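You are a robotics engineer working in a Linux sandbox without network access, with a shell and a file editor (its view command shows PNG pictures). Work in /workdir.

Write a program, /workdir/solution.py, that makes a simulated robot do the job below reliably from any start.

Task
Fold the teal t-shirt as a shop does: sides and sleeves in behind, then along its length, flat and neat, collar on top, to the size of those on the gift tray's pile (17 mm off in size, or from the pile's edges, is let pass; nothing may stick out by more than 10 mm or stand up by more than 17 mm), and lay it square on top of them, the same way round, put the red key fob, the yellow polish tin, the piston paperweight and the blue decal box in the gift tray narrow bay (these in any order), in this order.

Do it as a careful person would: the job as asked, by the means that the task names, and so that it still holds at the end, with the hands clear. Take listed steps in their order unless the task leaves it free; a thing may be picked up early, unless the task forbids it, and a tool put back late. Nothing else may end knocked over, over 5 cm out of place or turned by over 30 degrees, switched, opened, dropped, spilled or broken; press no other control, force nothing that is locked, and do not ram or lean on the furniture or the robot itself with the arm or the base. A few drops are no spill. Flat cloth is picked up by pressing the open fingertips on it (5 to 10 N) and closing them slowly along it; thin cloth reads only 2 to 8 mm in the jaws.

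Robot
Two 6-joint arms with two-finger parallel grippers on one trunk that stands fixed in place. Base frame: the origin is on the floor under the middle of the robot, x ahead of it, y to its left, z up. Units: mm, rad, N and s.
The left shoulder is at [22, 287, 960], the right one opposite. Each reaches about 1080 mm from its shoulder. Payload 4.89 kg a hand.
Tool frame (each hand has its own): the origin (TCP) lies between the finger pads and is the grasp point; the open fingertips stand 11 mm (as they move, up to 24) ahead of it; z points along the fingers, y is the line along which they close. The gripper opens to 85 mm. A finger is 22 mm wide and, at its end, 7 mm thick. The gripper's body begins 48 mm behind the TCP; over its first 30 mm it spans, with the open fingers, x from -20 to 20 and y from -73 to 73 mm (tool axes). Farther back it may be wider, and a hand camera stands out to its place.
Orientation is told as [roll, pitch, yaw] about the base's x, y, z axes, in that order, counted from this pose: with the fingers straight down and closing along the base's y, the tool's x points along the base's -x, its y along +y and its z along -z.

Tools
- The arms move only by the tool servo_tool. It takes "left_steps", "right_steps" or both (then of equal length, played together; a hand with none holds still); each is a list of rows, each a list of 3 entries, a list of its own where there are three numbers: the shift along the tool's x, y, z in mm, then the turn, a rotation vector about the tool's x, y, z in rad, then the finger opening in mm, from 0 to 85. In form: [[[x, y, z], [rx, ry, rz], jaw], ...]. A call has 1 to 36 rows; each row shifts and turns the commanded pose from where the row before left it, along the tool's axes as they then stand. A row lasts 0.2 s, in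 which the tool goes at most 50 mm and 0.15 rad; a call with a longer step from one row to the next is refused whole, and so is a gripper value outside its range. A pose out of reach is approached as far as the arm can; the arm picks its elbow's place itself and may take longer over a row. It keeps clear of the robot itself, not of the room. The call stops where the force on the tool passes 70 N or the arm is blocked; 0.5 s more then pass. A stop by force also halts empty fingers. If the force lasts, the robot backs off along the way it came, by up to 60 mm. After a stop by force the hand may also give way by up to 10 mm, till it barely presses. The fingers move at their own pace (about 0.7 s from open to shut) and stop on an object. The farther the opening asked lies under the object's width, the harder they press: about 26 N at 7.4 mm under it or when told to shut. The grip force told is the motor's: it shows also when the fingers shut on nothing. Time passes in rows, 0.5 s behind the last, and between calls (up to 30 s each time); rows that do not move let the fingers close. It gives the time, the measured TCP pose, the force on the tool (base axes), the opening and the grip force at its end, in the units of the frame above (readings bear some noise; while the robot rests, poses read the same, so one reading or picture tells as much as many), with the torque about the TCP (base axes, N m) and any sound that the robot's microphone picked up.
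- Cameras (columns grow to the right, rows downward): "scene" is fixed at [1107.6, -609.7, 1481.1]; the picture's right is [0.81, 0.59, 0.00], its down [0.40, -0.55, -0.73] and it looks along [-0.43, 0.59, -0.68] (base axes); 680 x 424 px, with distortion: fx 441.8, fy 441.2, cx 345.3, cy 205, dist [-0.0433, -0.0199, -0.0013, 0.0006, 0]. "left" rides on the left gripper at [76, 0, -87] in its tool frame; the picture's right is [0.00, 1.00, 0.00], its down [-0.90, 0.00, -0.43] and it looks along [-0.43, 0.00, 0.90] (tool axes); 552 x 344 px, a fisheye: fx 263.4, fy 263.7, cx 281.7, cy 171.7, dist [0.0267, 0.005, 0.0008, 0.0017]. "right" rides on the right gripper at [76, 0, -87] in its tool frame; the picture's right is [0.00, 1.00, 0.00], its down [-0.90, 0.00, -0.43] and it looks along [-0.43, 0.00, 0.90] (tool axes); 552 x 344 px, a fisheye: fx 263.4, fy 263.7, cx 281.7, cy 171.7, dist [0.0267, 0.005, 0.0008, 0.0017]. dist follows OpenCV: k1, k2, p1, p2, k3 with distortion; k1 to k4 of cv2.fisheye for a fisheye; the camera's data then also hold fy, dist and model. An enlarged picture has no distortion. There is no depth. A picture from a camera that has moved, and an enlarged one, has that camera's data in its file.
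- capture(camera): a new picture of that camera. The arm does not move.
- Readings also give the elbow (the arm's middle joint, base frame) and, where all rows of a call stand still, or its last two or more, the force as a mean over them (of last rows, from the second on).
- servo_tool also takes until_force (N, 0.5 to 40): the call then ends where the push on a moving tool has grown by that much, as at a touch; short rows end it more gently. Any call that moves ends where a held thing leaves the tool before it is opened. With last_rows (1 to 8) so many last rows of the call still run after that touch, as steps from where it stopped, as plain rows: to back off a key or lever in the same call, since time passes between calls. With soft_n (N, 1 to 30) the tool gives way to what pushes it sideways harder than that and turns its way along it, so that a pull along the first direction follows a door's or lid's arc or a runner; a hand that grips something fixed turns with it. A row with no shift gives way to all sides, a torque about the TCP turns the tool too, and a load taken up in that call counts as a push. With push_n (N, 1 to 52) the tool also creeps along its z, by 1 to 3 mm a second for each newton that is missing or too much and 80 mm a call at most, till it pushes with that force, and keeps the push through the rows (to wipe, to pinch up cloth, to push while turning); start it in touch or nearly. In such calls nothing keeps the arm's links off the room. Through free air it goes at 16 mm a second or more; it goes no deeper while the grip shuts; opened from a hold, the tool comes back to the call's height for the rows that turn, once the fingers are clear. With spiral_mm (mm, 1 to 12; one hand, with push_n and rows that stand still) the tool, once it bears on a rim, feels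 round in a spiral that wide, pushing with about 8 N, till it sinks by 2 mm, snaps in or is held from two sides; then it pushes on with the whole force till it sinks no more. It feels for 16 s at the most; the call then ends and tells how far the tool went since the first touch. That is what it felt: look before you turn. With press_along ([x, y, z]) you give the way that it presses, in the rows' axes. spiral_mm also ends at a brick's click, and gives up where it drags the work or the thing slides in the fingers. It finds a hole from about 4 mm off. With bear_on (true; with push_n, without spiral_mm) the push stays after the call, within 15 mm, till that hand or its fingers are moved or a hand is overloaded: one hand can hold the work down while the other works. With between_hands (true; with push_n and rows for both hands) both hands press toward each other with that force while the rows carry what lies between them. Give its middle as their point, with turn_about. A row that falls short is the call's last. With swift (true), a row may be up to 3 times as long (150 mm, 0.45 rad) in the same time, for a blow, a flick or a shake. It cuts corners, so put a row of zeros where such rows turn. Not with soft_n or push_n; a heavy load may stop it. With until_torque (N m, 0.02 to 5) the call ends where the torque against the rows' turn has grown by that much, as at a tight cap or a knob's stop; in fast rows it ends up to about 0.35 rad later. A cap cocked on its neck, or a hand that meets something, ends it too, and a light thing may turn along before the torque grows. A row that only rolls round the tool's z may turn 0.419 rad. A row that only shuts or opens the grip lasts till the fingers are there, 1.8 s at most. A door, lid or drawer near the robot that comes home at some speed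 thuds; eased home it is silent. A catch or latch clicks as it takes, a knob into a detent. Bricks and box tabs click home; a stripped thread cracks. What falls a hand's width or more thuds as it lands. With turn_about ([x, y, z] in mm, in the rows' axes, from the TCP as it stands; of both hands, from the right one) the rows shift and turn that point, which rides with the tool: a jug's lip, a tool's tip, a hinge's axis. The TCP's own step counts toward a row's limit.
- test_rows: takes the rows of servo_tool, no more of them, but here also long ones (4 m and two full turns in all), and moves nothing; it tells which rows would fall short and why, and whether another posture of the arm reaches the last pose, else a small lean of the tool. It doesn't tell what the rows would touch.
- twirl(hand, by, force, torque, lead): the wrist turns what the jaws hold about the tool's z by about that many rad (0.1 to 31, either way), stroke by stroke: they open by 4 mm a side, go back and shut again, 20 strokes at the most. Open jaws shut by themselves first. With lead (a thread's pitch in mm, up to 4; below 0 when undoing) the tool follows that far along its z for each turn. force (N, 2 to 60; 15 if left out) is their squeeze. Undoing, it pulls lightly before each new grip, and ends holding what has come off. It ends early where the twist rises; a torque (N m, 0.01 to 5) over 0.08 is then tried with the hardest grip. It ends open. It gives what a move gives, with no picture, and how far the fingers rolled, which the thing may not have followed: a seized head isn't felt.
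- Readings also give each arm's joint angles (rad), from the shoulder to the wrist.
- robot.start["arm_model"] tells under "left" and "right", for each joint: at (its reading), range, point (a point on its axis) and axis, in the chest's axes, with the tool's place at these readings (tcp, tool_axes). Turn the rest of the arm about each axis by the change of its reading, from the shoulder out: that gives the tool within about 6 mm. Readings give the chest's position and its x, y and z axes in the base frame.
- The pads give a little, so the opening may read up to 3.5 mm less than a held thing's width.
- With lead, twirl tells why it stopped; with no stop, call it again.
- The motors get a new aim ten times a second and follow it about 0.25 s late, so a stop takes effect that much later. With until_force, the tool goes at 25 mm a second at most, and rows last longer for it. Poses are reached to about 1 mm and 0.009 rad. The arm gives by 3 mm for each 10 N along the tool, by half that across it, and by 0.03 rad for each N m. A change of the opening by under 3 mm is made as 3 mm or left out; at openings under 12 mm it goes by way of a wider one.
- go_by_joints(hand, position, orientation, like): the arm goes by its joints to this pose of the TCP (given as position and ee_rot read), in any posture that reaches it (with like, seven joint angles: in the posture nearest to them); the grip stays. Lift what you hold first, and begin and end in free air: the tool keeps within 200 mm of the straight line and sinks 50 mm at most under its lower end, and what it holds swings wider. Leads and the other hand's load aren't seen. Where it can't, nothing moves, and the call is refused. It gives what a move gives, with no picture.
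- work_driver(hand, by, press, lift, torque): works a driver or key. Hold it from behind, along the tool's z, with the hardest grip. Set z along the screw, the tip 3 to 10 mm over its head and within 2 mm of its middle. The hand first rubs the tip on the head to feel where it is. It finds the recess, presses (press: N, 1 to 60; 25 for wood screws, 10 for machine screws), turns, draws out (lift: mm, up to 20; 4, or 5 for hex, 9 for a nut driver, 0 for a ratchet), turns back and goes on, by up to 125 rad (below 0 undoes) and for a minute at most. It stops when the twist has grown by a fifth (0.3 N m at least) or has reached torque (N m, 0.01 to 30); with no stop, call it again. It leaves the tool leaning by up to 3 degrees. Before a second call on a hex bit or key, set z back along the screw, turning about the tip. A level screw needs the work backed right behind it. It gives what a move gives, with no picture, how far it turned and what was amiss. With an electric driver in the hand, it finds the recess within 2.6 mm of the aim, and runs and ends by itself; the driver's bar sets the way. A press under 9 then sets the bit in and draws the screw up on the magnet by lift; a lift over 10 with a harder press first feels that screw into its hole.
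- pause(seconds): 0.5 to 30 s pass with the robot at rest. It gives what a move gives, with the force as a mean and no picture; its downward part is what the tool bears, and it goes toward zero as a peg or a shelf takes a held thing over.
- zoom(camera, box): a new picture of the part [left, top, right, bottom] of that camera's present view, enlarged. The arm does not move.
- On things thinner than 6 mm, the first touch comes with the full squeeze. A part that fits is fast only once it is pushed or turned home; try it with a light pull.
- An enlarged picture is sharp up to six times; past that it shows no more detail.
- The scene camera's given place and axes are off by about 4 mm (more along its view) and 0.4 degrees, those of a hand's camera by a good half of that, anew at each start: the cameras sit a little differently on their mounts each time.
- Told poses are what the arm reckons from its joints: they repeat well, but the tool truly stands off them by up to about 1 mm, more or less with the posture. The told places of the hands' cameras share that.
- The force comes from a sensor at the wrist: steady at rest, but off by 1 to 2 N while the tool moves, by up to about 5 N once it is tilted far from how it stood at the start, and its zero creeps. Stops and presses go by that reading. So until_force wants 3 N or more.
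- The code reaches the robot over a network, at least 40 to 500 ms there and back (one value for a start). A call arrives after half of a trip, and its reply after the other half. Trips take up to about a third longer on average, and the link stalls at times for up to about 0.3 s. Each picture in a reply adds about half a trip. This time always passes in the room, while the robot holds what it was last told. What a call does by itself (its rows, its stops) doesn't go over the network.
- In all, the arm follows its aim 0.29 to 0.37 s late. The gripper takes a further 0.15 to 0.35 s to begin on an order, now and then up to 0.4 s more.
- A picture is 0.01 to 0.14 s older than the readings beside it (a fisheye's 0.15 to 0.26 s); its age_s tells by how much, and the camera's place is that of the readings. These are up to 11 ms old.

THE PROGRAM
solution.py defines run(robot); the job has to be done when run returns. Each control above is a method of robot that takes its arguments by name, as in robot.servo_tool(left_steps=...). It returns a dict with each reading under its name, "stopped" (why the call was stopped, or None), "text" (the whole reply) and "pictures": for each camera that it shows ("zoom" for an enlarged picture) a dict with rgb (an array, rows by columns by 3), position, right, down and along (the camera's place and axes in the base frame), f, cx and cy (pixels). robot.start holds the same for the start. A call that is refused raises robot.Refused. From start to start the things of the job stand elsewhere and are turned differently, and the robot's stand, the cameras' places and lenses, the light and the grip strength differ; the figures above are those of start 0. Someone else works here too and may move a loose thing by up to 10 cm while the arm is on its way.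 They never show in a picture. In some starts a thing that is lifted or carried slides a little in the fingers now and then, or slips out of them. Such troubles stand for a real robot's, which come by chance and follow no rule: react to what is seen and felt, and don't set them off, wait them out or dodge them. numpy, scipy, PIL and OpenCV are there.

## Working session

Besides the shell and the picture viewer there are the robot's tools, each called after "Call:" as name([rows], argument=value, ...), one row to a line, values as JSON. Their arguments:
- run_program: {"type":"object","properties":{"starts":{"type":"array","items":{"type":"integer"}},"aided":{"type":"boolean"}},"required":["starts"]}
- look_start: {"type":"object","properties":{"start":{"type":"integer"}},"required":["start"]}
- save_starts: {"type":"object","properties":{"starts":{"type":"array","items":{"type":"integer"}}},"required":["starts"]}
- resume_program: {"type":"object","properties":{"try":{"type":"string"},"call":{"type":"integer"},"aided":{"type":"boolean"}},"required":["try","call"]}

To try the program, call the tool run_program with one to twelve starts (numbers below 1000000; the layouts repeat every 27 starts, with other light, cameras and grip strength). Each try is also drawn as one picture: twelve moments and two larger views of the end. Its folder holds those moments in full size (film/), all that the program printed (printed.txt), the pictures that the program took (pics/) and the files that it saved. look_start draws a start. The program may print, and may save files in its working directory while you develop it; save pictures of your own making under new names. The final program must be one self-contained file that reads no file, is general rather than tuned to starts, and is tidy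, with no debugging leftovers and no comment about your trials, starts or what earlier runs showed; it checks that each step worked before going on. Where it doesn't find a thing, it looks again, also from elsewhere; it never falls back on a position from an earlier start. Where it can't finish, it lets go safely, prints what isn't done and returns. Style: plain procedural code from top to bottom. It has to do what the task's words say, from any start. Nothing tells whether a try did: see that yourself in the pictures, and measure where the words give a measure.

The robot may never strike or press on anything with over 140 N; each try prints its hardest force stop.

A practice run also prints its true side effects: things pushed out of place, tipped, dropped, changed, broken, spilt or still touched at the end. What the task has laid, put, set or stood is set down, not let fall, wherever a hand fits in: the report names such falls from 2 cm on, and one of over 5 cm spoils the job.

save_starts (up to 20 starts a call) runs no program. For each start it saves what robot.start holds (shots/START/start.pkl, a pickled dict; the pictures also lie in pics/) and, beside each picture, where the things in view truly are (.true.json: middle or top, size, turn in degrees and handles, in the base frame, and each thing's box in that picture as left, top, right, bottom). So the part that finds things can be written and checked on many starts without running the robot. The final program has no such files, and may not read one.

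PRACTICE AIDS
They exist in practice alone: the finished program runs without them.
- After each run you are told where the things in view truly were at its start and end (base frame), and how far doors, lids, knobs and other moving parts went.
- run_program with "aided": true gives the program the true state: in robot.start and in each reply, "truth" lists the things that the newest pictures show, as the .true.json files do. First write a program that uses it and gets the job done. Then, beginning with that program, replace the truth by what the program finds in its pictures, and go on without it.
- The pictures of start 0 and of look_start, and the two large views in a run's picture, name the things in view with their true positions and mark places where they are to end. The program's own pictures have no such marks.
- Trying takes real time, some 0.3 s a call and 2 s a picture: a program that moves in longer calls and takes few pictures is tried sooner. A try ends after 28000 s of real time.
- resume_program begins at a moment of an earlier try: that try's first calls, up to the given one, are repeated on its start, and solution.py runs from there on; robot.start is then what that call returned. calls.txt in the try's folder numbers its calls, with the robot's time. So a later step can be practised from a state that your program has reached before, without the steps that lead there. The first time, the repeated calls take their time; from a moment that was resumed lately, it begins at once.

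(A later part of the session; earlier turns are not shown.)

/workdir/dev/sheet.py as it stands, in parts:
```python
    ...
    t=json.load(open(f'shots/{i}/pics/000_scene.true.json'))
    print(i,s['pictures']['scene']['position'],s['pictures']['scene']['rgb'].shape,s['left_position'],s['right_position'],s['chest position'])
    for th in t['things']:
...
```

View /workdir/dev/sheet0.png

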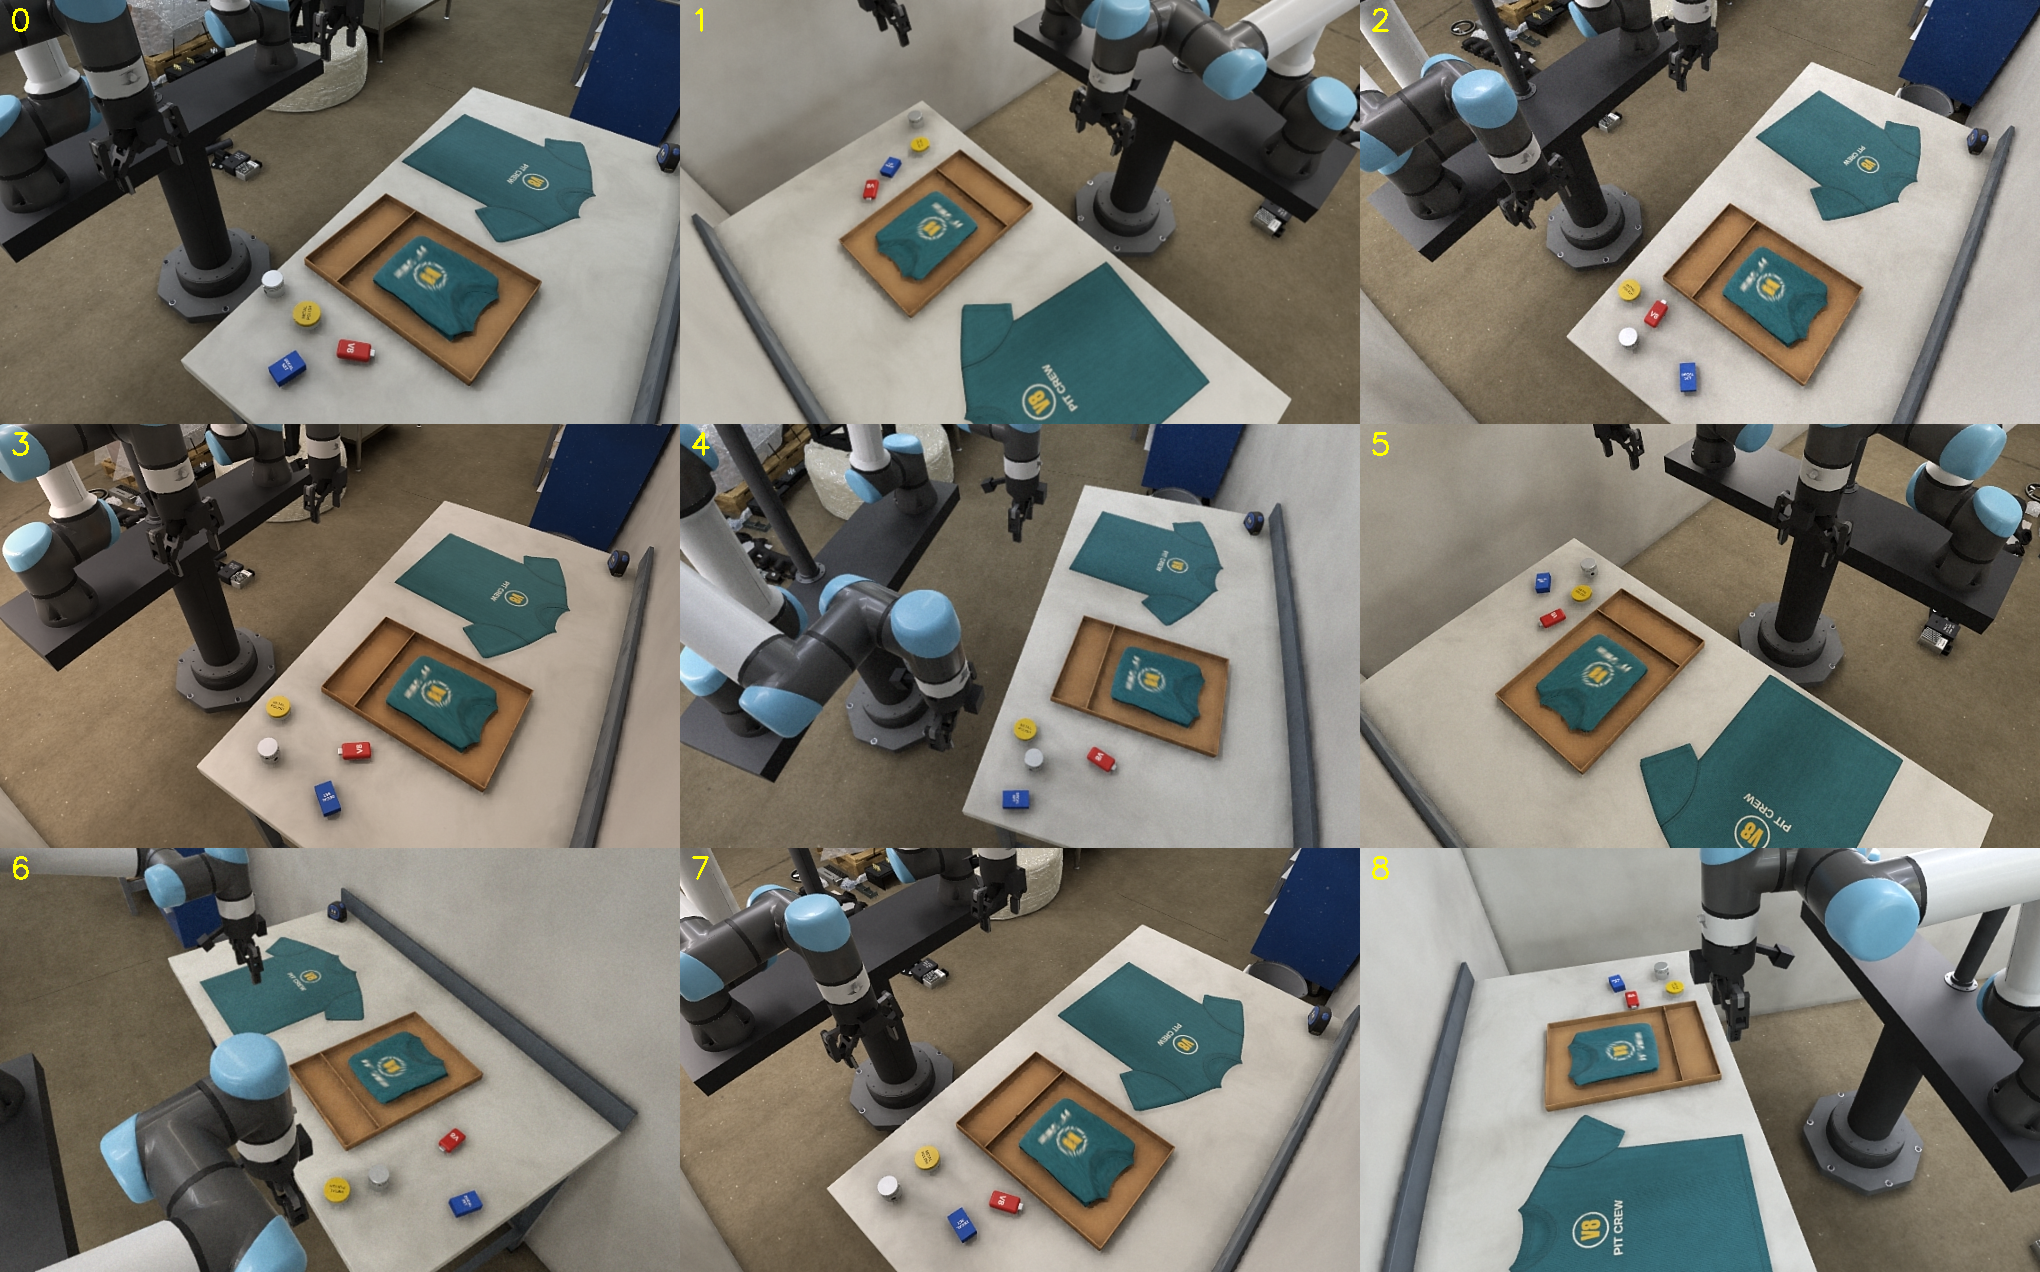

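View /workdir/dev/sheet1.png

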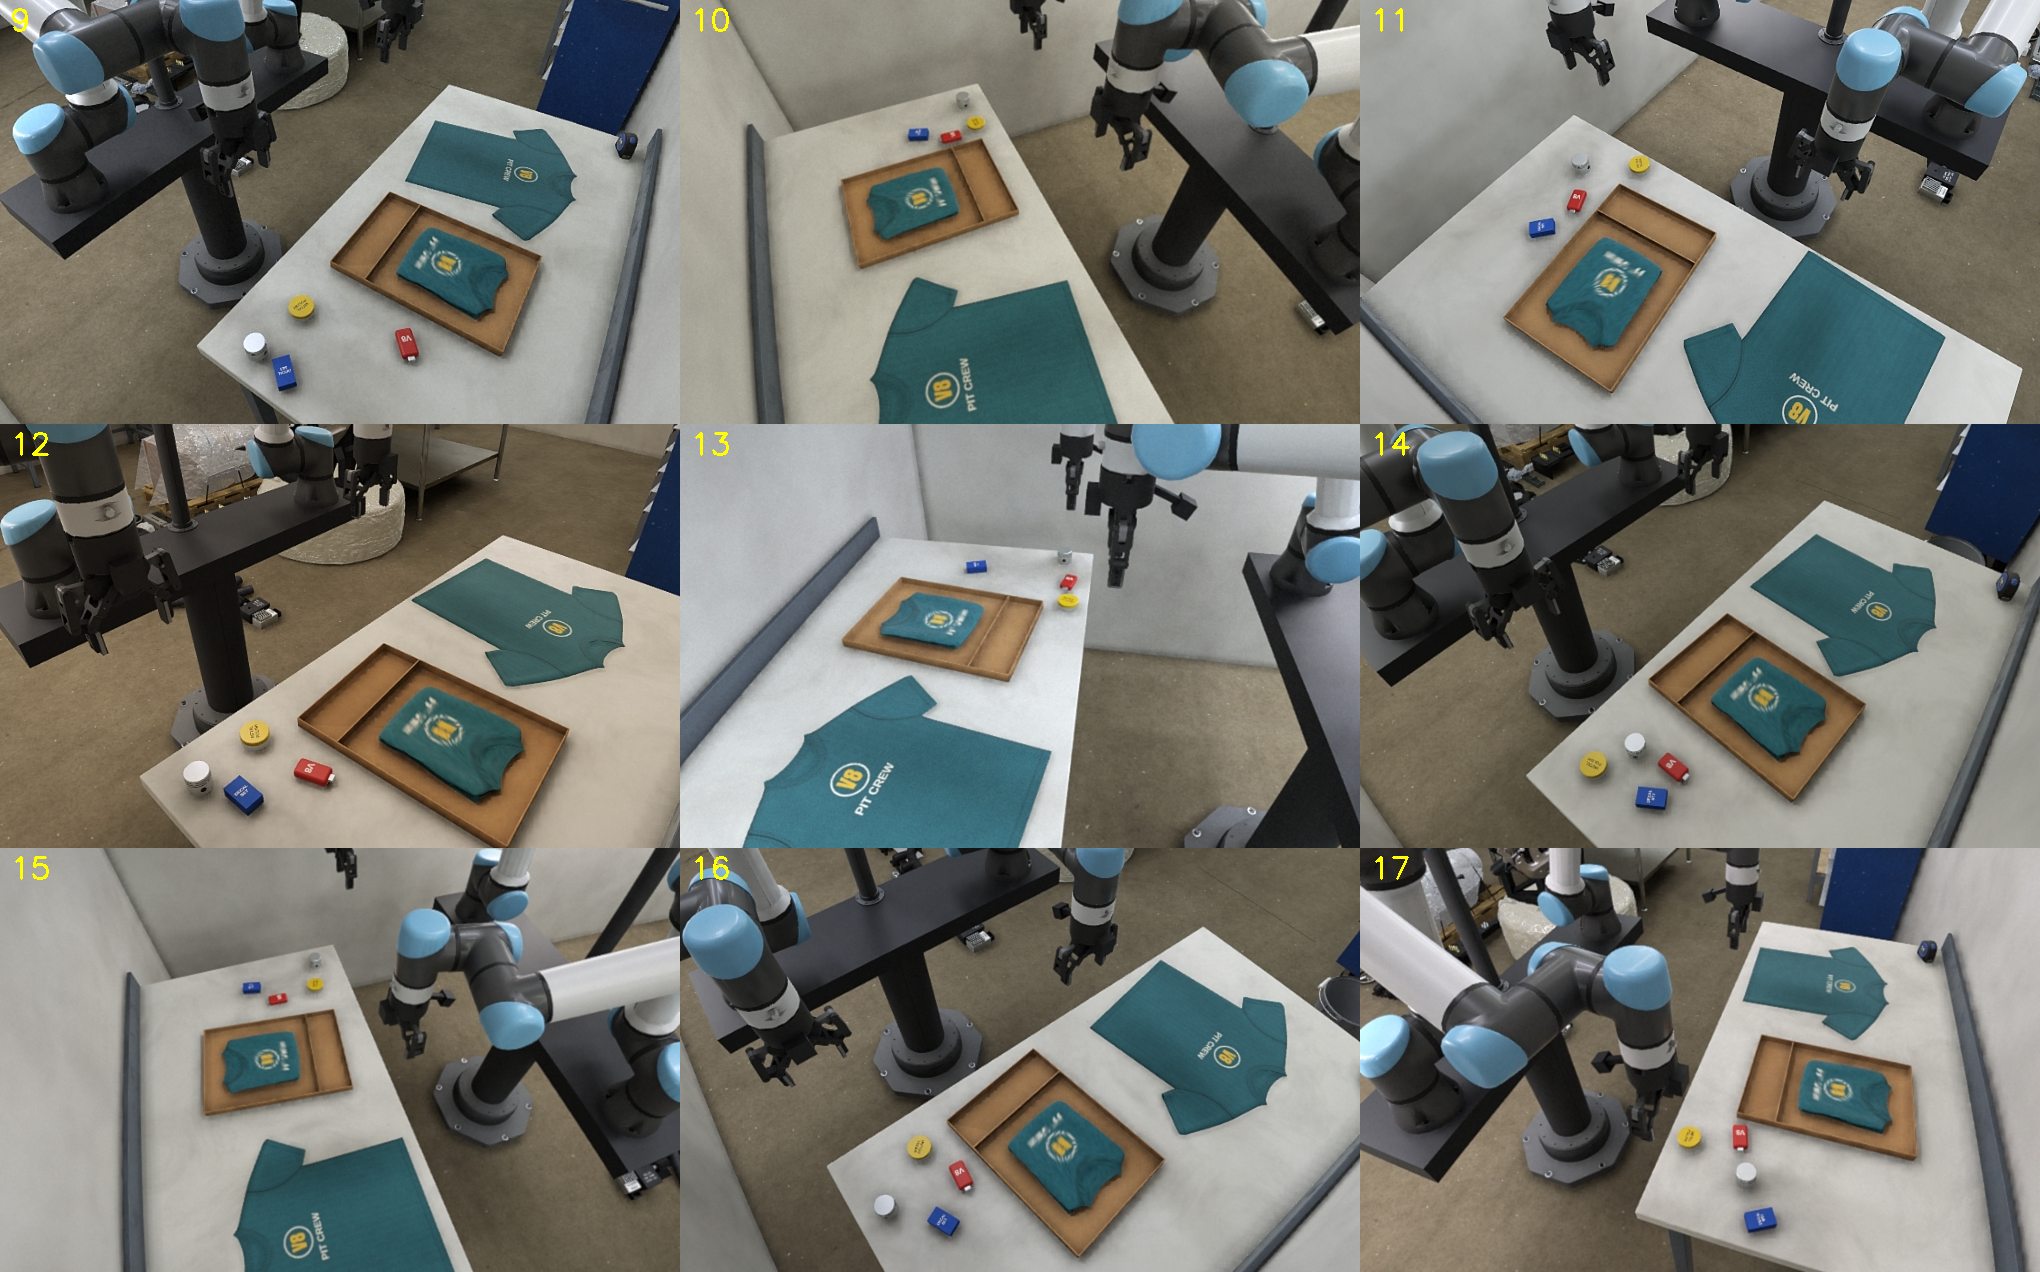

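View /workdir/dev/sheet2.png

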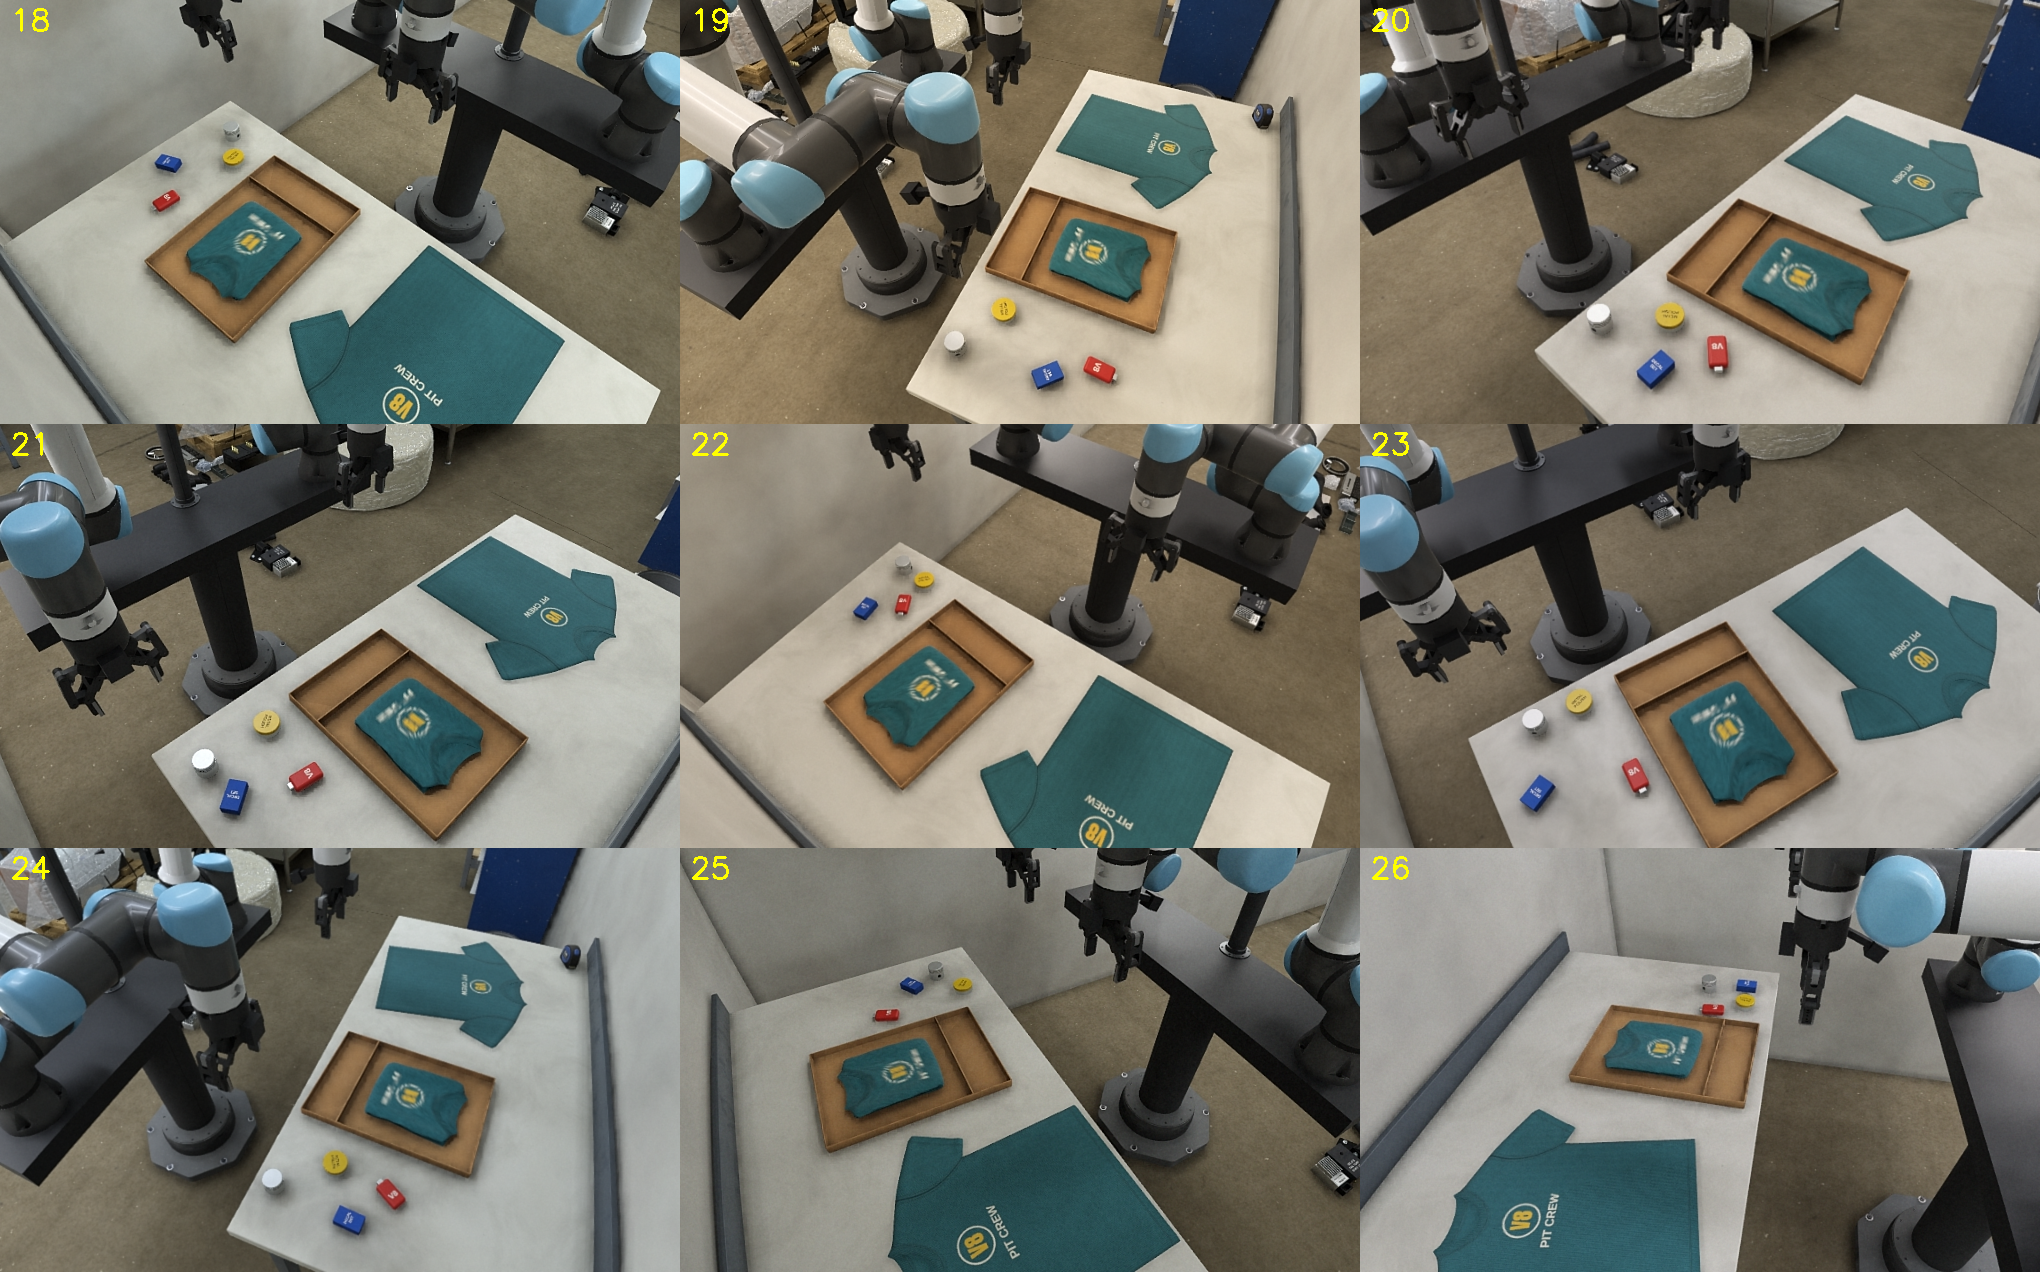

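```bash
cd /workdir; cat > dev/geo.py <<'E'
import numpy as np, cv2, pickle, json
from PIL import Image
from scipy.spatial.transform import Rotation as Rot
def project(pic,P):
    P=np.asarray(P,float); d=P-np.asarray(pic['position'])
    x,y,z=d@np.asarray(pic['right']),d@np.asarray(pic['down']),d@np.asarray(pic['along'])
    zz=np.maximum(z,1e-6); a,b=x/zz,y/zz
    k=pic.get('dist')
    if k is not None and pic.get('model')=='fisheye':
        r=np.hypot(x,y)+1e-9; th=np.arctan2(r,z); t2=th*th
        td=th*(1+t2*(k[0]+t2*(k[1]+t2*(k[2]+t2*k[3]))))
        a,b=x/r*td,y/r*td
    elif k is not None:
        r2=np.minimum(a*a+b*b,1.6); s=1+r2*(k[0]+r2*(k[1]+r2*k[4]))
        a,b=a*s+2*k[2]*a*b+k[3]*(r2+2*a*a),b*s+k[2]*(r2+2*b*b)+2*k[3]*a*b
    return np.stack([pic['f']*a+pic['cx'],pic.get('fy',pic['f'])*b+pic['cy']],-1)
def ortho(pic,z,x0,x1,y0,y1,res=1.0):
    xs=np.arange(x1,x0,-res); ys=np.arange(y1,y0,-res)
    X,Y=np.meshgrid(xs,ys,indexing='ij')
    uv=project(pic,np.stack([X,Y,np.full_like(X,z)],-1)).astype(np.float32)
    return cv2.remap(pic['rgb'],uv[...,0],uv[...,1],cv2.INTER_LINEAR)
def grid(im,x0,x1,y0,y1,res=1.0,step=100):
    im=im.copy()
    for x in range(int(np.ceil(x0/step)*step),int(x1),step):
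        r=int((x1-x)/res); im[r,::3]=(255,0,255); cv2.putText(im,str(x),(0,r),0,.35,(255,0,0),1)
    for y in range(int(np.ceil(y0/step)*step),int(y1),step):
        c=min(int((y1-y)/res),im.shape[1]-1); im[::3,c]=(255,0,255); cv2.putText(im,str(y),(c,10),0,.35,(255,0,0),1)
    return im
def load(path):
    p=json.load(open(path[:-4]+'.json')); p['rgb']=np.array(Image.open(path).convert('RGB')); return p
def start(i): return pickle.load(open(f'/workdir/shots/{i}/start.pkl','rb'))
E
cat > dev/t1.py <<'E'
from geo import *
ims=[]
for i in (0,3,6,13,19,20):
    s=start(i); b=(500,1500,-650,950)
    im=grid(ortho(s['pictures']['scene'],741,*b,2.0),*b,2.0)
    for yb in (420,-420):
        for r in (920,1020): cv2.circle(im,(int((b[3]-yb)/2),int((b[1]-60)/2)),r//2,(255,255,0),1)
    ims.append(im)
Image.fromarray(np.vstack([np.hstack(ims[r*2:r*2+2]) for r in range(3)])).save('o.png')
E
cd dev; python3 t1.py
```

```text
Traceback (most recent call last):
  File "/workdir/dev/t1.py", line 5, in <module>
    im=grid(ortho(s['pictures']['scene'],741,*b,2.0),*b,2.0)
  File "/workdir/dev/geo.py", line 25, in grid
    r=int((x1-x)/res); im[r,::3]=(255,0,255); cv2.putText(im,str(x),(0,r),0,.35,(255,0,0),1)
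                       ~~^^^^^^^
IndexError: index 500 is out of bounds for axis 0 with size 500
```

View /workdir/dev/o.png

```text
The path /workdir/dev/o.png does not exist. Please provide a valid path.
```

```bash
cd /workdir/dev; sed -i 's|r=int((x1-x)/res); im|r=min(int((x1-x)/res),im.shape[0]-1); im|' geo.py; python3 t1.py
```

```text
(no output)
```

View /workdir/dev/o.png

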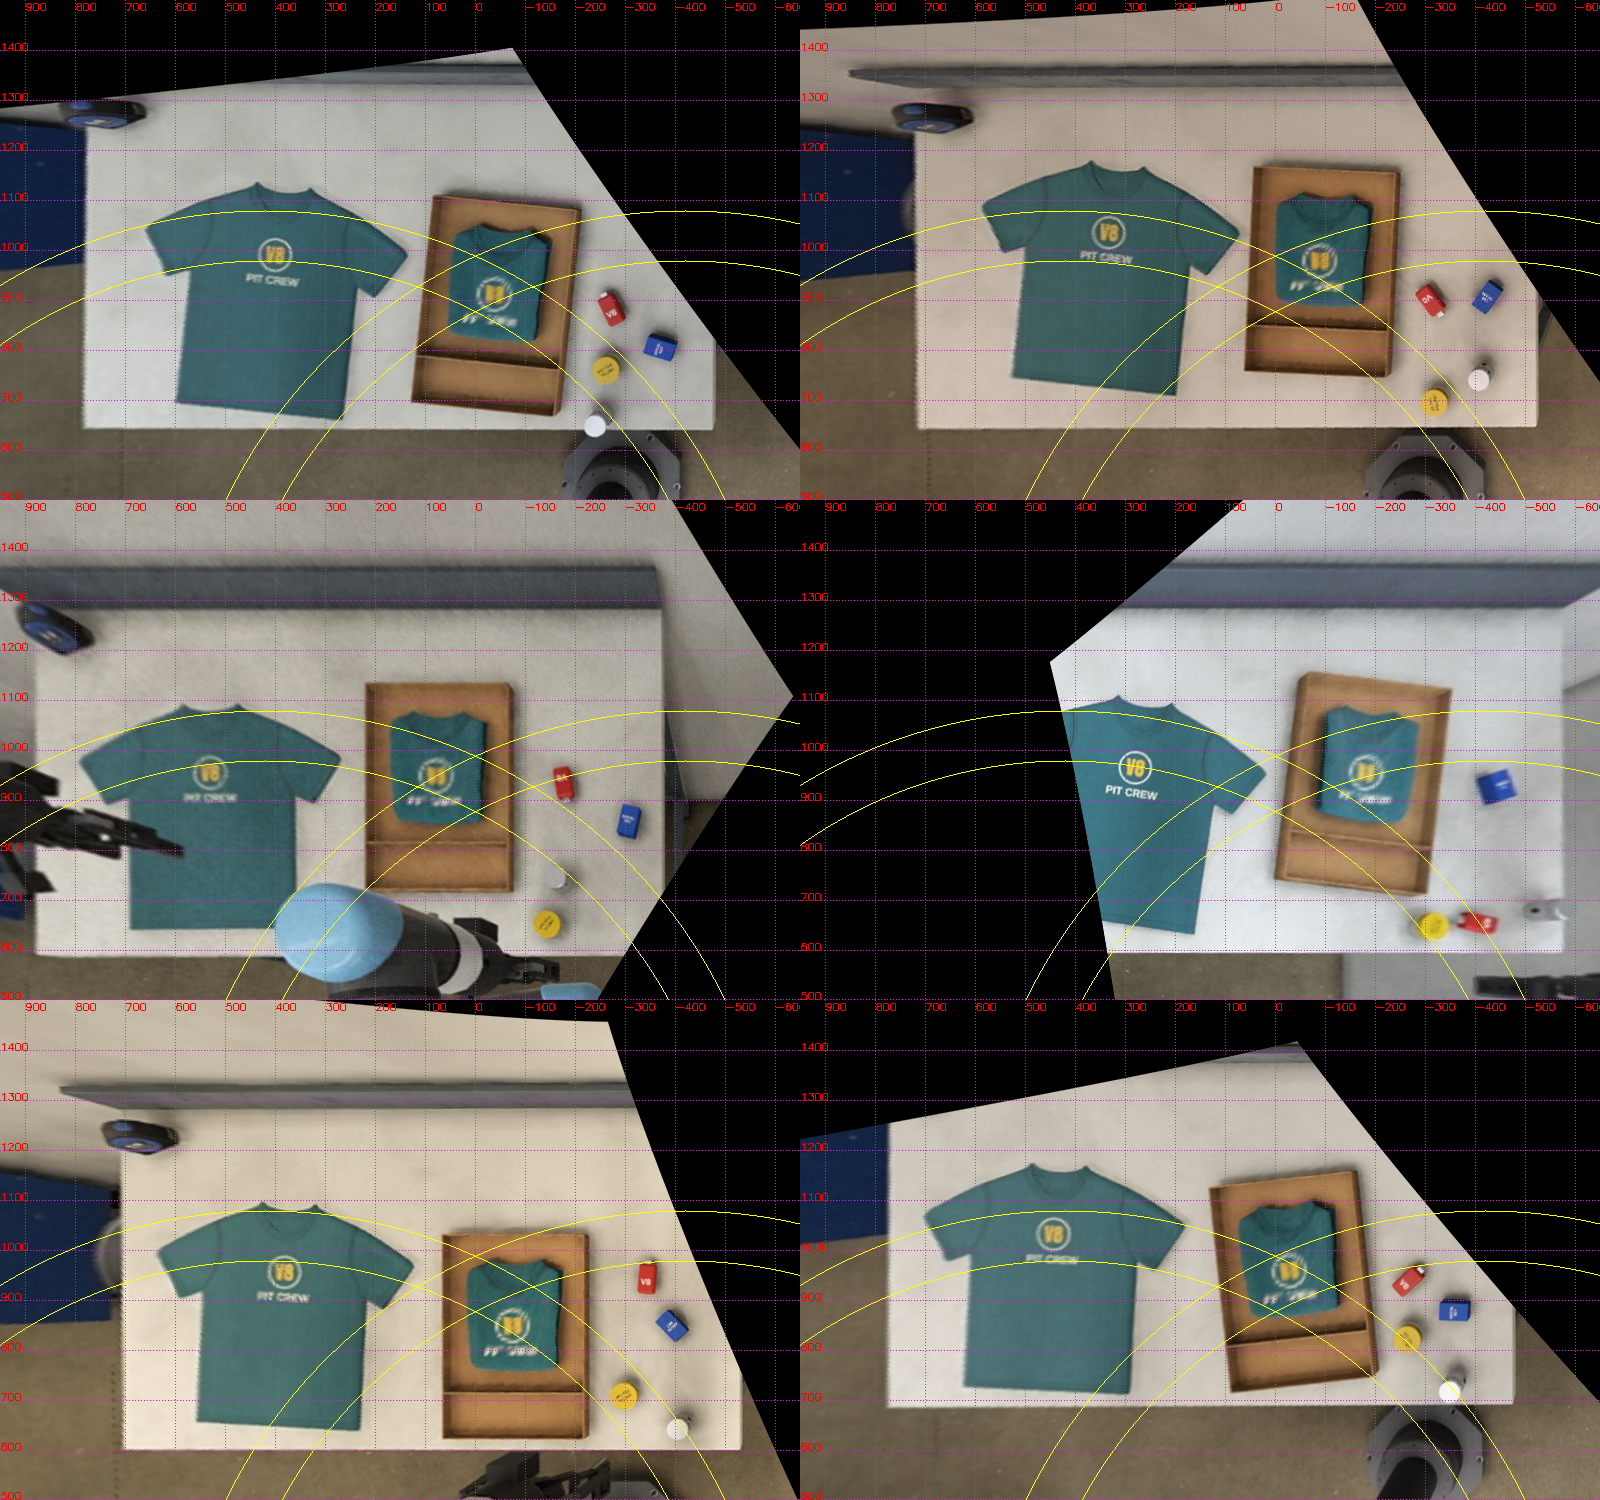

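```bash
cd /workdir; cat > dev/lib.py <<'E'
import numpy as np, cv2, pickle, time
from scipy.spatial.transform import Rotation as Rot
DOWN=np.diag([-1.0,1.0,-1.0])
TABLE=740.0
S={}
def rot_of(rpy): return Rot.from_euler('xyz',rpy).as_matrix()@DOWN
def ori(yaw=0.0,tilt=0.0,roll=0.0):
    """yaw about z (deg), tilt: fingers lean toward the yaw direction"""
    return Rot.from_euler('ZYX',[yaw,-tilt,roll],degrees=True).as_matrix()@DOWN
def init(robot):
    S['robot']=robot; S['r']=robot.start
    for h in('left','right'):
        S[h]=[np.array(robot.start[h+'_position'],float),rot_of(robot.start[h+'_ee_rot']),min(85.0,round(robot.start[h+'_finger_gap']))]
        if robot.start[h+'_finger_force']>5: S[h][2]=0
def sync(h):
    r=S['r']; S[h][0]=np.array(r[h+'_position'],float); S[h][1]=rot_of(r[h+'_ee_rot'])
def show(tag,hs=('left',)):
    r=S['r']
    for h in hs:
        print(tag,h,'t',r['t'],'p',r[h+'_position'],'cmd',np.round(S[h][0],1).tolist(),'F',r[h+'_contact_force'],'gap',r[h+'_finger_gap'],r[h+'_finger_force'],'stop',r['stopped'])
def rows_of(h,poses):
    p,R,j=S[h]; rows=[]
    for q,Q,k in poses:
        rows.append([(R.T@(q-p)).tolist(),Rot.from_matrix(R.T@Q).as_rotvec().tolist(),float(k)]); p,R=q,Q
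    return rows
def seg(a,p=None,R=None,jaw=None,step=40,n=None):
    p0,R0,j0=a
    p=p0 if p is None else np.array(p,float); R=R0 if R is None else R; jaw=j0 if jaw is None else jaw
    rv=Rot.from_matrix(R0.T@R).as_rotvec()
    if n is None: n=max(1,int(np.ceil(np.linalg.norm(p-p0)/step)),int(np.ceil(np.linalg.norm(rv)/0.14)))
    return [[p0+(p-p0)*i/n,R0@Rot.from_rotvec(rv*i/n).as_matrix(),j0+(jaw-j0)*i/n] for i in range(1,n+1)]
def play(paths,**kw):
    n=max(len(v) for v in paths.values())
    paths={h:list(v)+[v[-1]]*(n-len(v)) for h,v in paths.items()}
    for i in range(0,n,36):
        args={h+'_steps':rows_of(h,v[i:i+36]) for h,v in paths.items()}
        S['r']=r=S['robot'].servo_tool(**args,**kw)
        for h,v in paths.items(): S[h]=list(v[i:i+36][-1])
        if r['stopped']:
            print('STOP',r['stopped'])
            for h in paths: sync(h)
            break
    return S['r']
def go(h,p=None,R=None,jaw=None,step=40,n=None,**kw):
    return play({h:seg(S[h],p,R,jaw,step,n)},**kw)
def via(h,pts,step=30,**kw):
    path=[]; a=S[h]
    for w in pts:
        if not isinstance(w,dict): w=dict(p=w)
        w=dict(dict(step=step),**w)
        path+=seg(a,**w); a=path[-1]
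    return play({h:path},**kw)
def snap(cam='scene'):
    return S['robot'].capture(camera=cam)['pictures'][cam]
def project(pic,P):
    P=np.asarray(P,float); d=P-np.asarray(pic['position'])
    x,y,z=d@np.asarray(pic['right']),d@np.asarray(pic['down']),d@np.asarray(pic['along'])
    zz=np.maximum(z,1e-6); a,b=x/zz,y/zz
    k=pic.get('dist')
    if k is not None and pic.get('model')=='fisheye':
        r=np.hypot(x,y)+1e-9; th=np.arctan2(r,z); t2=th*th
        td=th*(1+t2*(k[0]+t2*(k[1]+t2*(k[2]+t2*k[3]))))
        a,b=x/r*td,y/r*td
    elif k is not None:
        r2=np.minimum(a*a+b*b,1.6); s=1+r2*(k[0]+r2*(k[1]+r2*k[4]))
        a,b=a*s+2*k[2]*a*b+k[3]*(r2+2*a*a),b*s+k[2]*(r2+2*b*b)+2*k[3]*a*b
    return np.stack([pic['f']*a+pic['cx'],pic.get('fy',pic['f'])*b+pic['cy']],-1)
def zoom_at(P,half=110):
    u,v=project(S['robot'].start['pictures']['scene'],P) if 'scene' in S['robot'].start['pictures'] else project(S.setdefault('scene',None) or snap(),P)
    hv=half*424/680
    u=np.clip(u,half,680-half); v=np.clip(v,hv,424-hv)
    return S['robot'].zoom(camera='scene',box=[int(u-half),int(v-hv),int(u+half),int(v+hv)])['pictures']['zoom']
E
cat > dev/e1.py <<'E'
def run(robot):
    init(robot)
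    zoom_at([1000,390,742],90); zoom_at([940,-55,760],90)
    r=go('left',[900,400,1000],ori(0,25)); show('a'); print(r['text']); print(r['pictures'].keys())
    snap('left')
    go('left',[720,420,790],ori(0,0)); show('b')
    go('left',[720,420,745],step=5,until_force=4); show('touch'); print(S['r']['text'])
    snap('left')
    sync('left')
    go('left',n=4,push_n=7); show('push'); print(S['r']['text']); sync('left')
    go('left',jaw=0,n=14,push_n=7); show('shut'); print(S['r']['text']); sync('left')
    snap('left'); zoom_at([720,420,750],80)
    go('left',S['left'][0]+[0,0,60],step=15); show('up')
    zoom_at([720,420,780],120)
    go('left',S['left'][0]+[50,0,120],step=20); show('up')
    zoom_at([820,420,820],150)
    go('left',S['left'][0]+[50,0,150],step=20); show('up')
    zoom_at([820,420,880],200)
E
cat > dev/mk.sh <<'E'
#!/bin/bash
cd /workdir/dev; cat lib.py "$@" > ../solution.py; python3 -m py_compile ../solution.py
E
chmod +x dev/mk.sh; dev/mk.sh e1.py
```

```text
(no output)
```

Call:
run_program(starts=[0], aided=true)

```text
start 0: the program ran to its end; ended at 30 s after 17 calls; force stops 0; side effects: gt tee is still touched; picture: runs/004_start0/film.png
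truly, at the start (base frame, mm): teal t-shirt middle [913.0, 400.0, 742.0], its own corners (two of the hem, then the upper outer ends) [[700.0, 589.0, 742.0], [666.0, 258.0, 742.0], [1002.0, 138.0, 743.0], [1052.0, 640.0, 743.0]], the middle of its top edge [1115.0, 380.0, 742.0], 100% lying open; red key fob middle [891.0, -275.0, 748.0], turned -64.0 degrees; gift tray narrow bay top [743.0, -38.0, 744.0], turned -96.0 degrees; yellow polish tin middle [774.0, -271.0, 751.0], turned 122.0 degrees; piston paperweight middle [677.0, -259.0, 759.0], turned 171.0 degrees; blue decal box middle [815.0, -373.0, 750.0], turned -17.0 degrees
truly, at the end (base frame, mm): teal t-shirt middle [844.0, 421.0, 887.0], its own corners (two of the hem, then the upper outer ends) [[778.0, 419.0, 944.0], [780.0, 402.0, 942.0], [757.0, 363.0, 741.0], [757.0, 509.0, 741.0]], the middle of its top edge [986.0, 395.0, 746.0], 19% lying open; red key fob middle [891.0, -275.0, 748.0], turned -64.0 degrees; gift tray narrow bay top [743.0, -38.0, 744.0], turned -96.0 degrees; yellow polish tin middle [774.0, -271.0, 751.0], turned 122.0 degrees; piston paperweight middle [677.0, -259.0, 759.0], turned 171.0 degrees; blue decal box middle [815.0, -373.0, 750.0], turned -17.0 degrees

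chest position: [0.2, 0.2, 960.1]
chest axes: [[1.0, 0.0, 0.0], [0.0, 1.0, 0.0], [0.0, 0.0, 1.0]]
stopped in row 9 (left hand): the force on the tool changed by as much as was asked; the commanded pose now lies on the row's line, as far along as the tool got
push left t 11.9 p [720.5, 420.7, 752.7] cmd [720.5, 420.7, 753.1] F [-0.9, 0.6, 7.0] gap 85.7 0.2 stop None
t: 11.9
left_position: [720.5, 420.7, 752.7]
left_ee_rot: [0.0, 0.002, -0.002]
left_contact_force: [-0.9, 0.6, 7.0]
left_mean force: [-0.27, 0.52, 5.22]
left_ft_torque: [-0.04, 0.03, 0.01]
left_finger_gap: 85.7
left_finger_force: 0.2
left_joint angles: [-0.206, 0.716, 0.0, 1.672, 2.386, 1.571, -0.208]
left_elbow: [334.9, 470.0, 1281.1]
right_position: [539.9, -347.3, 1041.0]
right_ee_rot: [0.002, 0.0, 0.0]
right_contact_force: [0.1, -0.2, 0.2]
right_mean force: [0.21, -0.01, 0.06]
right_ft_torque: [0.04, 0.03, 0.01]
right_finger_gap: 85.1
right_finger_force: 0.0
right_joint angles: [-0.129, -0.028, 0.0, 1.861, 1.833, 1.569, -0.131]
right_elbow: [49.1, -411.9, 1385.0]
left joints allow a turn about the tool's z of: [2.793, -3.142]
chest position: [-0.0, 0.1, 960.1]
chest axes: [[1.0, 0.0, 0.0002], [0.0, 1.0, 0.0001], [-0.0002, -0.0001, 1.0]]
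shut left t 20.9 p [720.8, 420.6, 766.2] cmd [720.5, 420.7, 752.7] F [0.4, 0.0, 5.6] gap 5.6 2.3 stop None
t: 20.9
left_position: [720.8, 420.6, 766.2]
left_ee_rot: [-0.003, 0.002, -0.002]
left_contact_force: [0.4, 0.0, 5.6]
left_mean force: [0.27, 0.0, 8.9]
left_ft_torque: [0.0, 0.13, 0.0]
left_finger_gap: 5.6
left_finger_force: 2.3
left_joint angles: [-0.206, 0.693, 0.0, 1.669, 2.36, 1.567, -0.208]
left_elbow: [326.8, 468.8, 1286.8]
right_position: [539.9, -347.3, 1041.0]
right_ee_rot: [0.002, 0.002, 0.0]
right_contact_force: [0.3, 0.1, 0.0]
right_mean force: [0.26, 0.12, 0.07]
right_ft_torque: [-0.01, 0.04, 0.01]
right_finger_gap: 85.1
right_finger_force: 0.1
right_joint angles: [-0.129, -0.028, 0.0, 1.861, 1.833, 1.569, -0.131]
right_elbow: [49.1, -411.9, 1385.0]
left joints allow a turn about the tool's z of: [2.793, -3.142]
chest position: [0.1, 0.1, 960.1]
chest axes: [[1.0, 0.0, 0.0002], [0.0, 1.0, 0.0001], [-0.0002, -0.0001, 1.0]]
up left t 23.5 p [720.2, 420.5, 823.9] cmd [720.8, 420.6, 826.2] F [0.5, 0.0, -0.9] gap 3.6 25.4 stop None
up left t 26.3 p [769.6, 420.7, 944.6] cmd [770.8, 420.6, 946.2] F [0.4, 0.1, -1.2] gap 3.6 26.1 stop None
up left t 29.3 p [820.0, 420.5, 1094.2] cmd [820.8, 420.6, 1096.2] F [0.1, -0.1, -0.8] gap 3.6 25.5 stop None
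```

```bash
cd /workdir; ls runs runs/*/ 
```

```text
runs:
002_start1
004_start0

runs/002_start1/:
pics

runs/004_start0/:
calls.txt
film
film.png
pics
printed.txt
solution.py
```

```bash
cd /workdir/runs/004_start0; ls pics film; cat calls.txt | cut -c1-200; grep -E "^(a|b|touch) " printed.txt; sed -n 2,22p printed.txt | cut -c1-200
```

```text
film:
00_0s.png
01_0s.png
02_7s.png
03_7s.png
04_7s.png
05_21s.png
06_21s.png
07_26s.png
08_26s.png
09_26s.png
10_30s.png
11_30s.png

pics:
000_left.json
000_left.png
000_right.json
000_right.png
000_scene.json
000_scene.png
001_zoom.json
001_zoom.png
002_zoom.json
002_zoom.png
004_left.json
004_left.png
008_left.json
008_left.png
012_left.json
012_left.png
013_zoom.json
013_zoom.png
015_zoom.json
015_zoom.png
018_zoom.json
018_zoom.png
020_zoom.json
020_zoom.png
1 0.2 s zoom
2 0.6 s zoom
3 4.1 s servo_tool
4 4.4 s capture
5 6.9 s servo_tool
6 9.7 s servo_tool
7 10.0 s capture
8 11.9 s servo_tool
9 20.9 s servo_tool
10 21.1 s capture
11 21.6 s zoom
12 23.5 s servo_tool
13 23.8 s zoom
14 26.3 s servo_tool
15 26.5 s zoom
16 29.3 s servo_tool
17 29.6 s zoom
a left t 4.1 p [900.7, 400.4, 1000.0] cmd [900.0, 400.0, 1000.0] F [2.5, 1.9, 0.3] gap 85.1 0.1 stop None
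b left t 6.9 p [720.0, 420.7, 789.9] cmd [720.0, 420.0, 790.0] F [0.2, 0.3, 0.0] gap 85.1 0.1 stop None
touch left t 9.7 p [720.5, 420.7, 753.1] cmd [720.5, 420.7, 753.1] F [-0.1, -0.1, 2.0] gap 85.1 0.7 stop stopped in row 9 (left hand): the force on the tool changed by as much as was asked; the commanded pose now lies on the row's line, as far along as the tool got
t: 4.1
left_position: [900.7, 400.4, 1000.0]
left_ee_rot: [0.0, -0.435, -0.004]
left_contact_force: [2.5, 1.9, 0.3]
left_ft_torque: [-0.21, 0.33, -0.09]
left_finger_gap: 85.1
left_finger_force: 0.1
left_joint angles: [-0.157, 0.663, 0.0, 1.211, 2.304, 1.503, -0.145]
left_elbow: [320.1, 454.0, 1295.0]
right_position: [540.1, -347.1, 1041.0]
right_ee_rot: [0.002, 0.0, 0.0]
right_contact_force: [0.2, 0.4, 0.1]
right_ft_torque: [-0.05, 0.03, 0.01]
right_finger_gap: 85.1
right_finger_force: 0.1
right_joint angles: [-0.129, -0.028, 0.0, 1.861, 1.833, 1.569, -0.131]
right_elbow: [49.1, -411.9, 1385.0]
left joints allow a turn about the tool's z of: [2.793, -3.142]
chest position: [0.3, 0.3, 960.1]
chest axes: [[1.0, 0.0, 0.0], [0.0, 1.0, -0.0001], [0.0, 0.0001, 1.0]]
dict_keys([])
```

View /workdir/runs/004_start0/film.png

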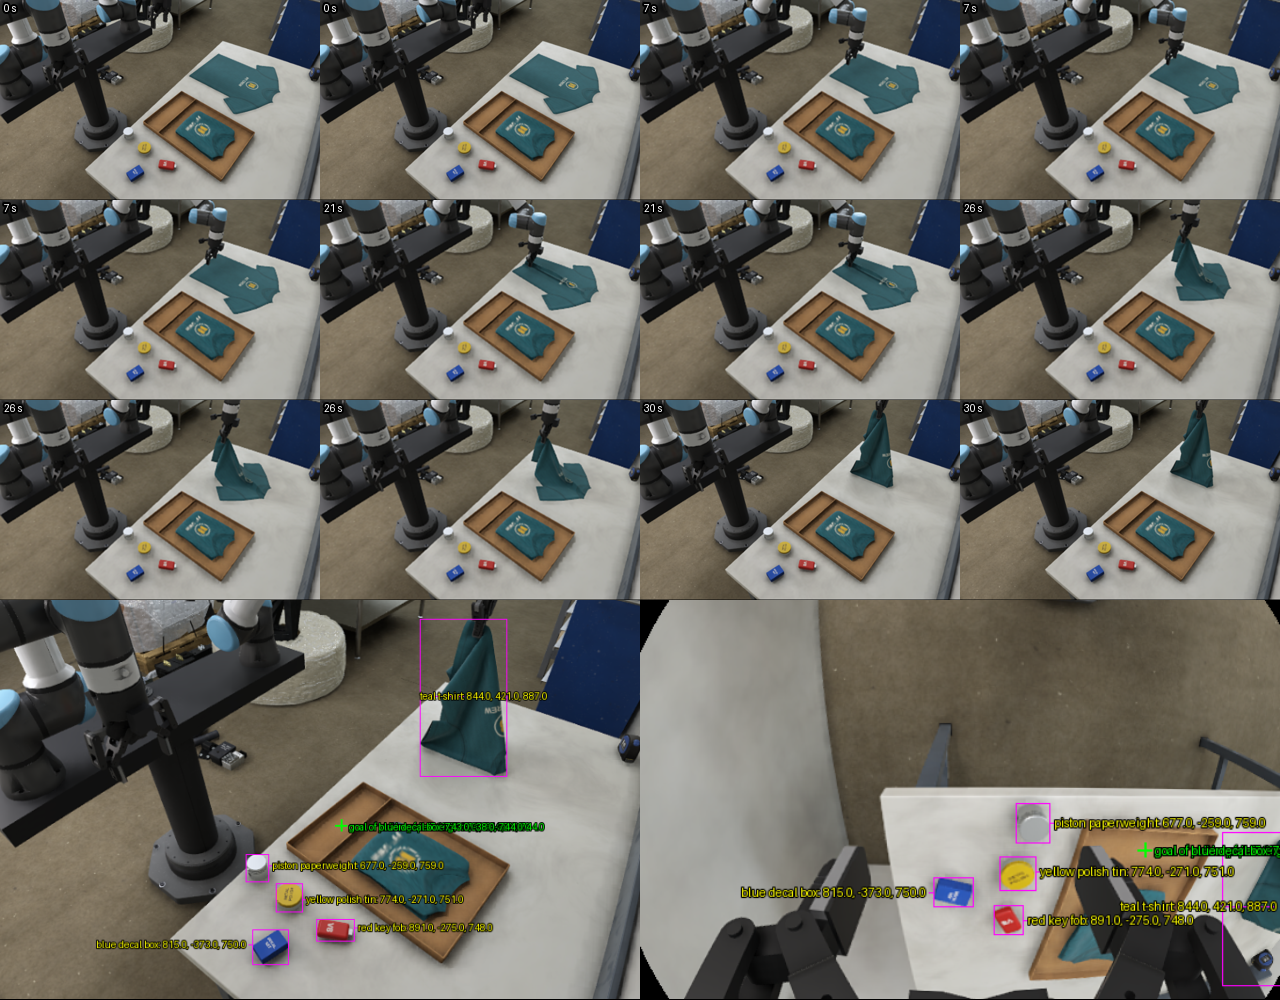

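```bash
cd /workdir; cat > dev/mont.py <<'E'
import sys,glob,numpy as np,cv2,os
# usage: mont.py rundir cols width pattern...
d=sys.argv[1]; cols=int(sys.argv[2]); w=int(sys.argv[3]); fs=[]
for p in sys.argv[4:]: fs+=sorted(glob.glob(os.path.join(d,p)))
h=int(w*424/680); ims=[]
for f in fs:
    im=cv2.imread(f); s=min(w/im.shape[1],h/im.shape[0]); im=cv2.resize(im,None,fx=s,fy=s,interpolation=cv2.INTER_AREA if s<1 else cv2.INTER_CUBIC)
    o=np.zeros((h,w,3),np.uint8); o[:min(h,im.shape[0]),:min(w,im.shape[1])]=im[:h,:w]
    cv2.putText(o,os.path.basename(f)[:-4],(4,14),0,.45,(0,255,255),1); ims.append(o)
while len(ims)%cols: ims.append(np.zeros((h,w,3),np.uint8))
cv2.imwrite('/workdir/dev/o.png',np.vstack([np.hstack(ims[i:i+cols]) for i in range(0,len(ims),cols)]))
print(len(fs))
E
python3 dev/mont.py runs/004_start0/pics 3 660 '*zoom.png' '00[48]_left.png' '012_left.png'; cat runs/004_start0/pics/001_zoom.json; python3 -c "
import cv2;print(cv2.imread('/workdir/runs/004_start0/pics/001_zoom.png').shape)"
```

```text
9
{"position": [1107.6, -609.7, 1481.1], "right": [0.8092, 0.5875, 0.0], "down": [0.4006, -0.5517, -0.7315], "along": [-0.4298, 0.592, -0.6818], "f": 1612.8, "cx": -372.0, "cy": 289.3, "age_s": 0.051}(423, 680, 3)
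```

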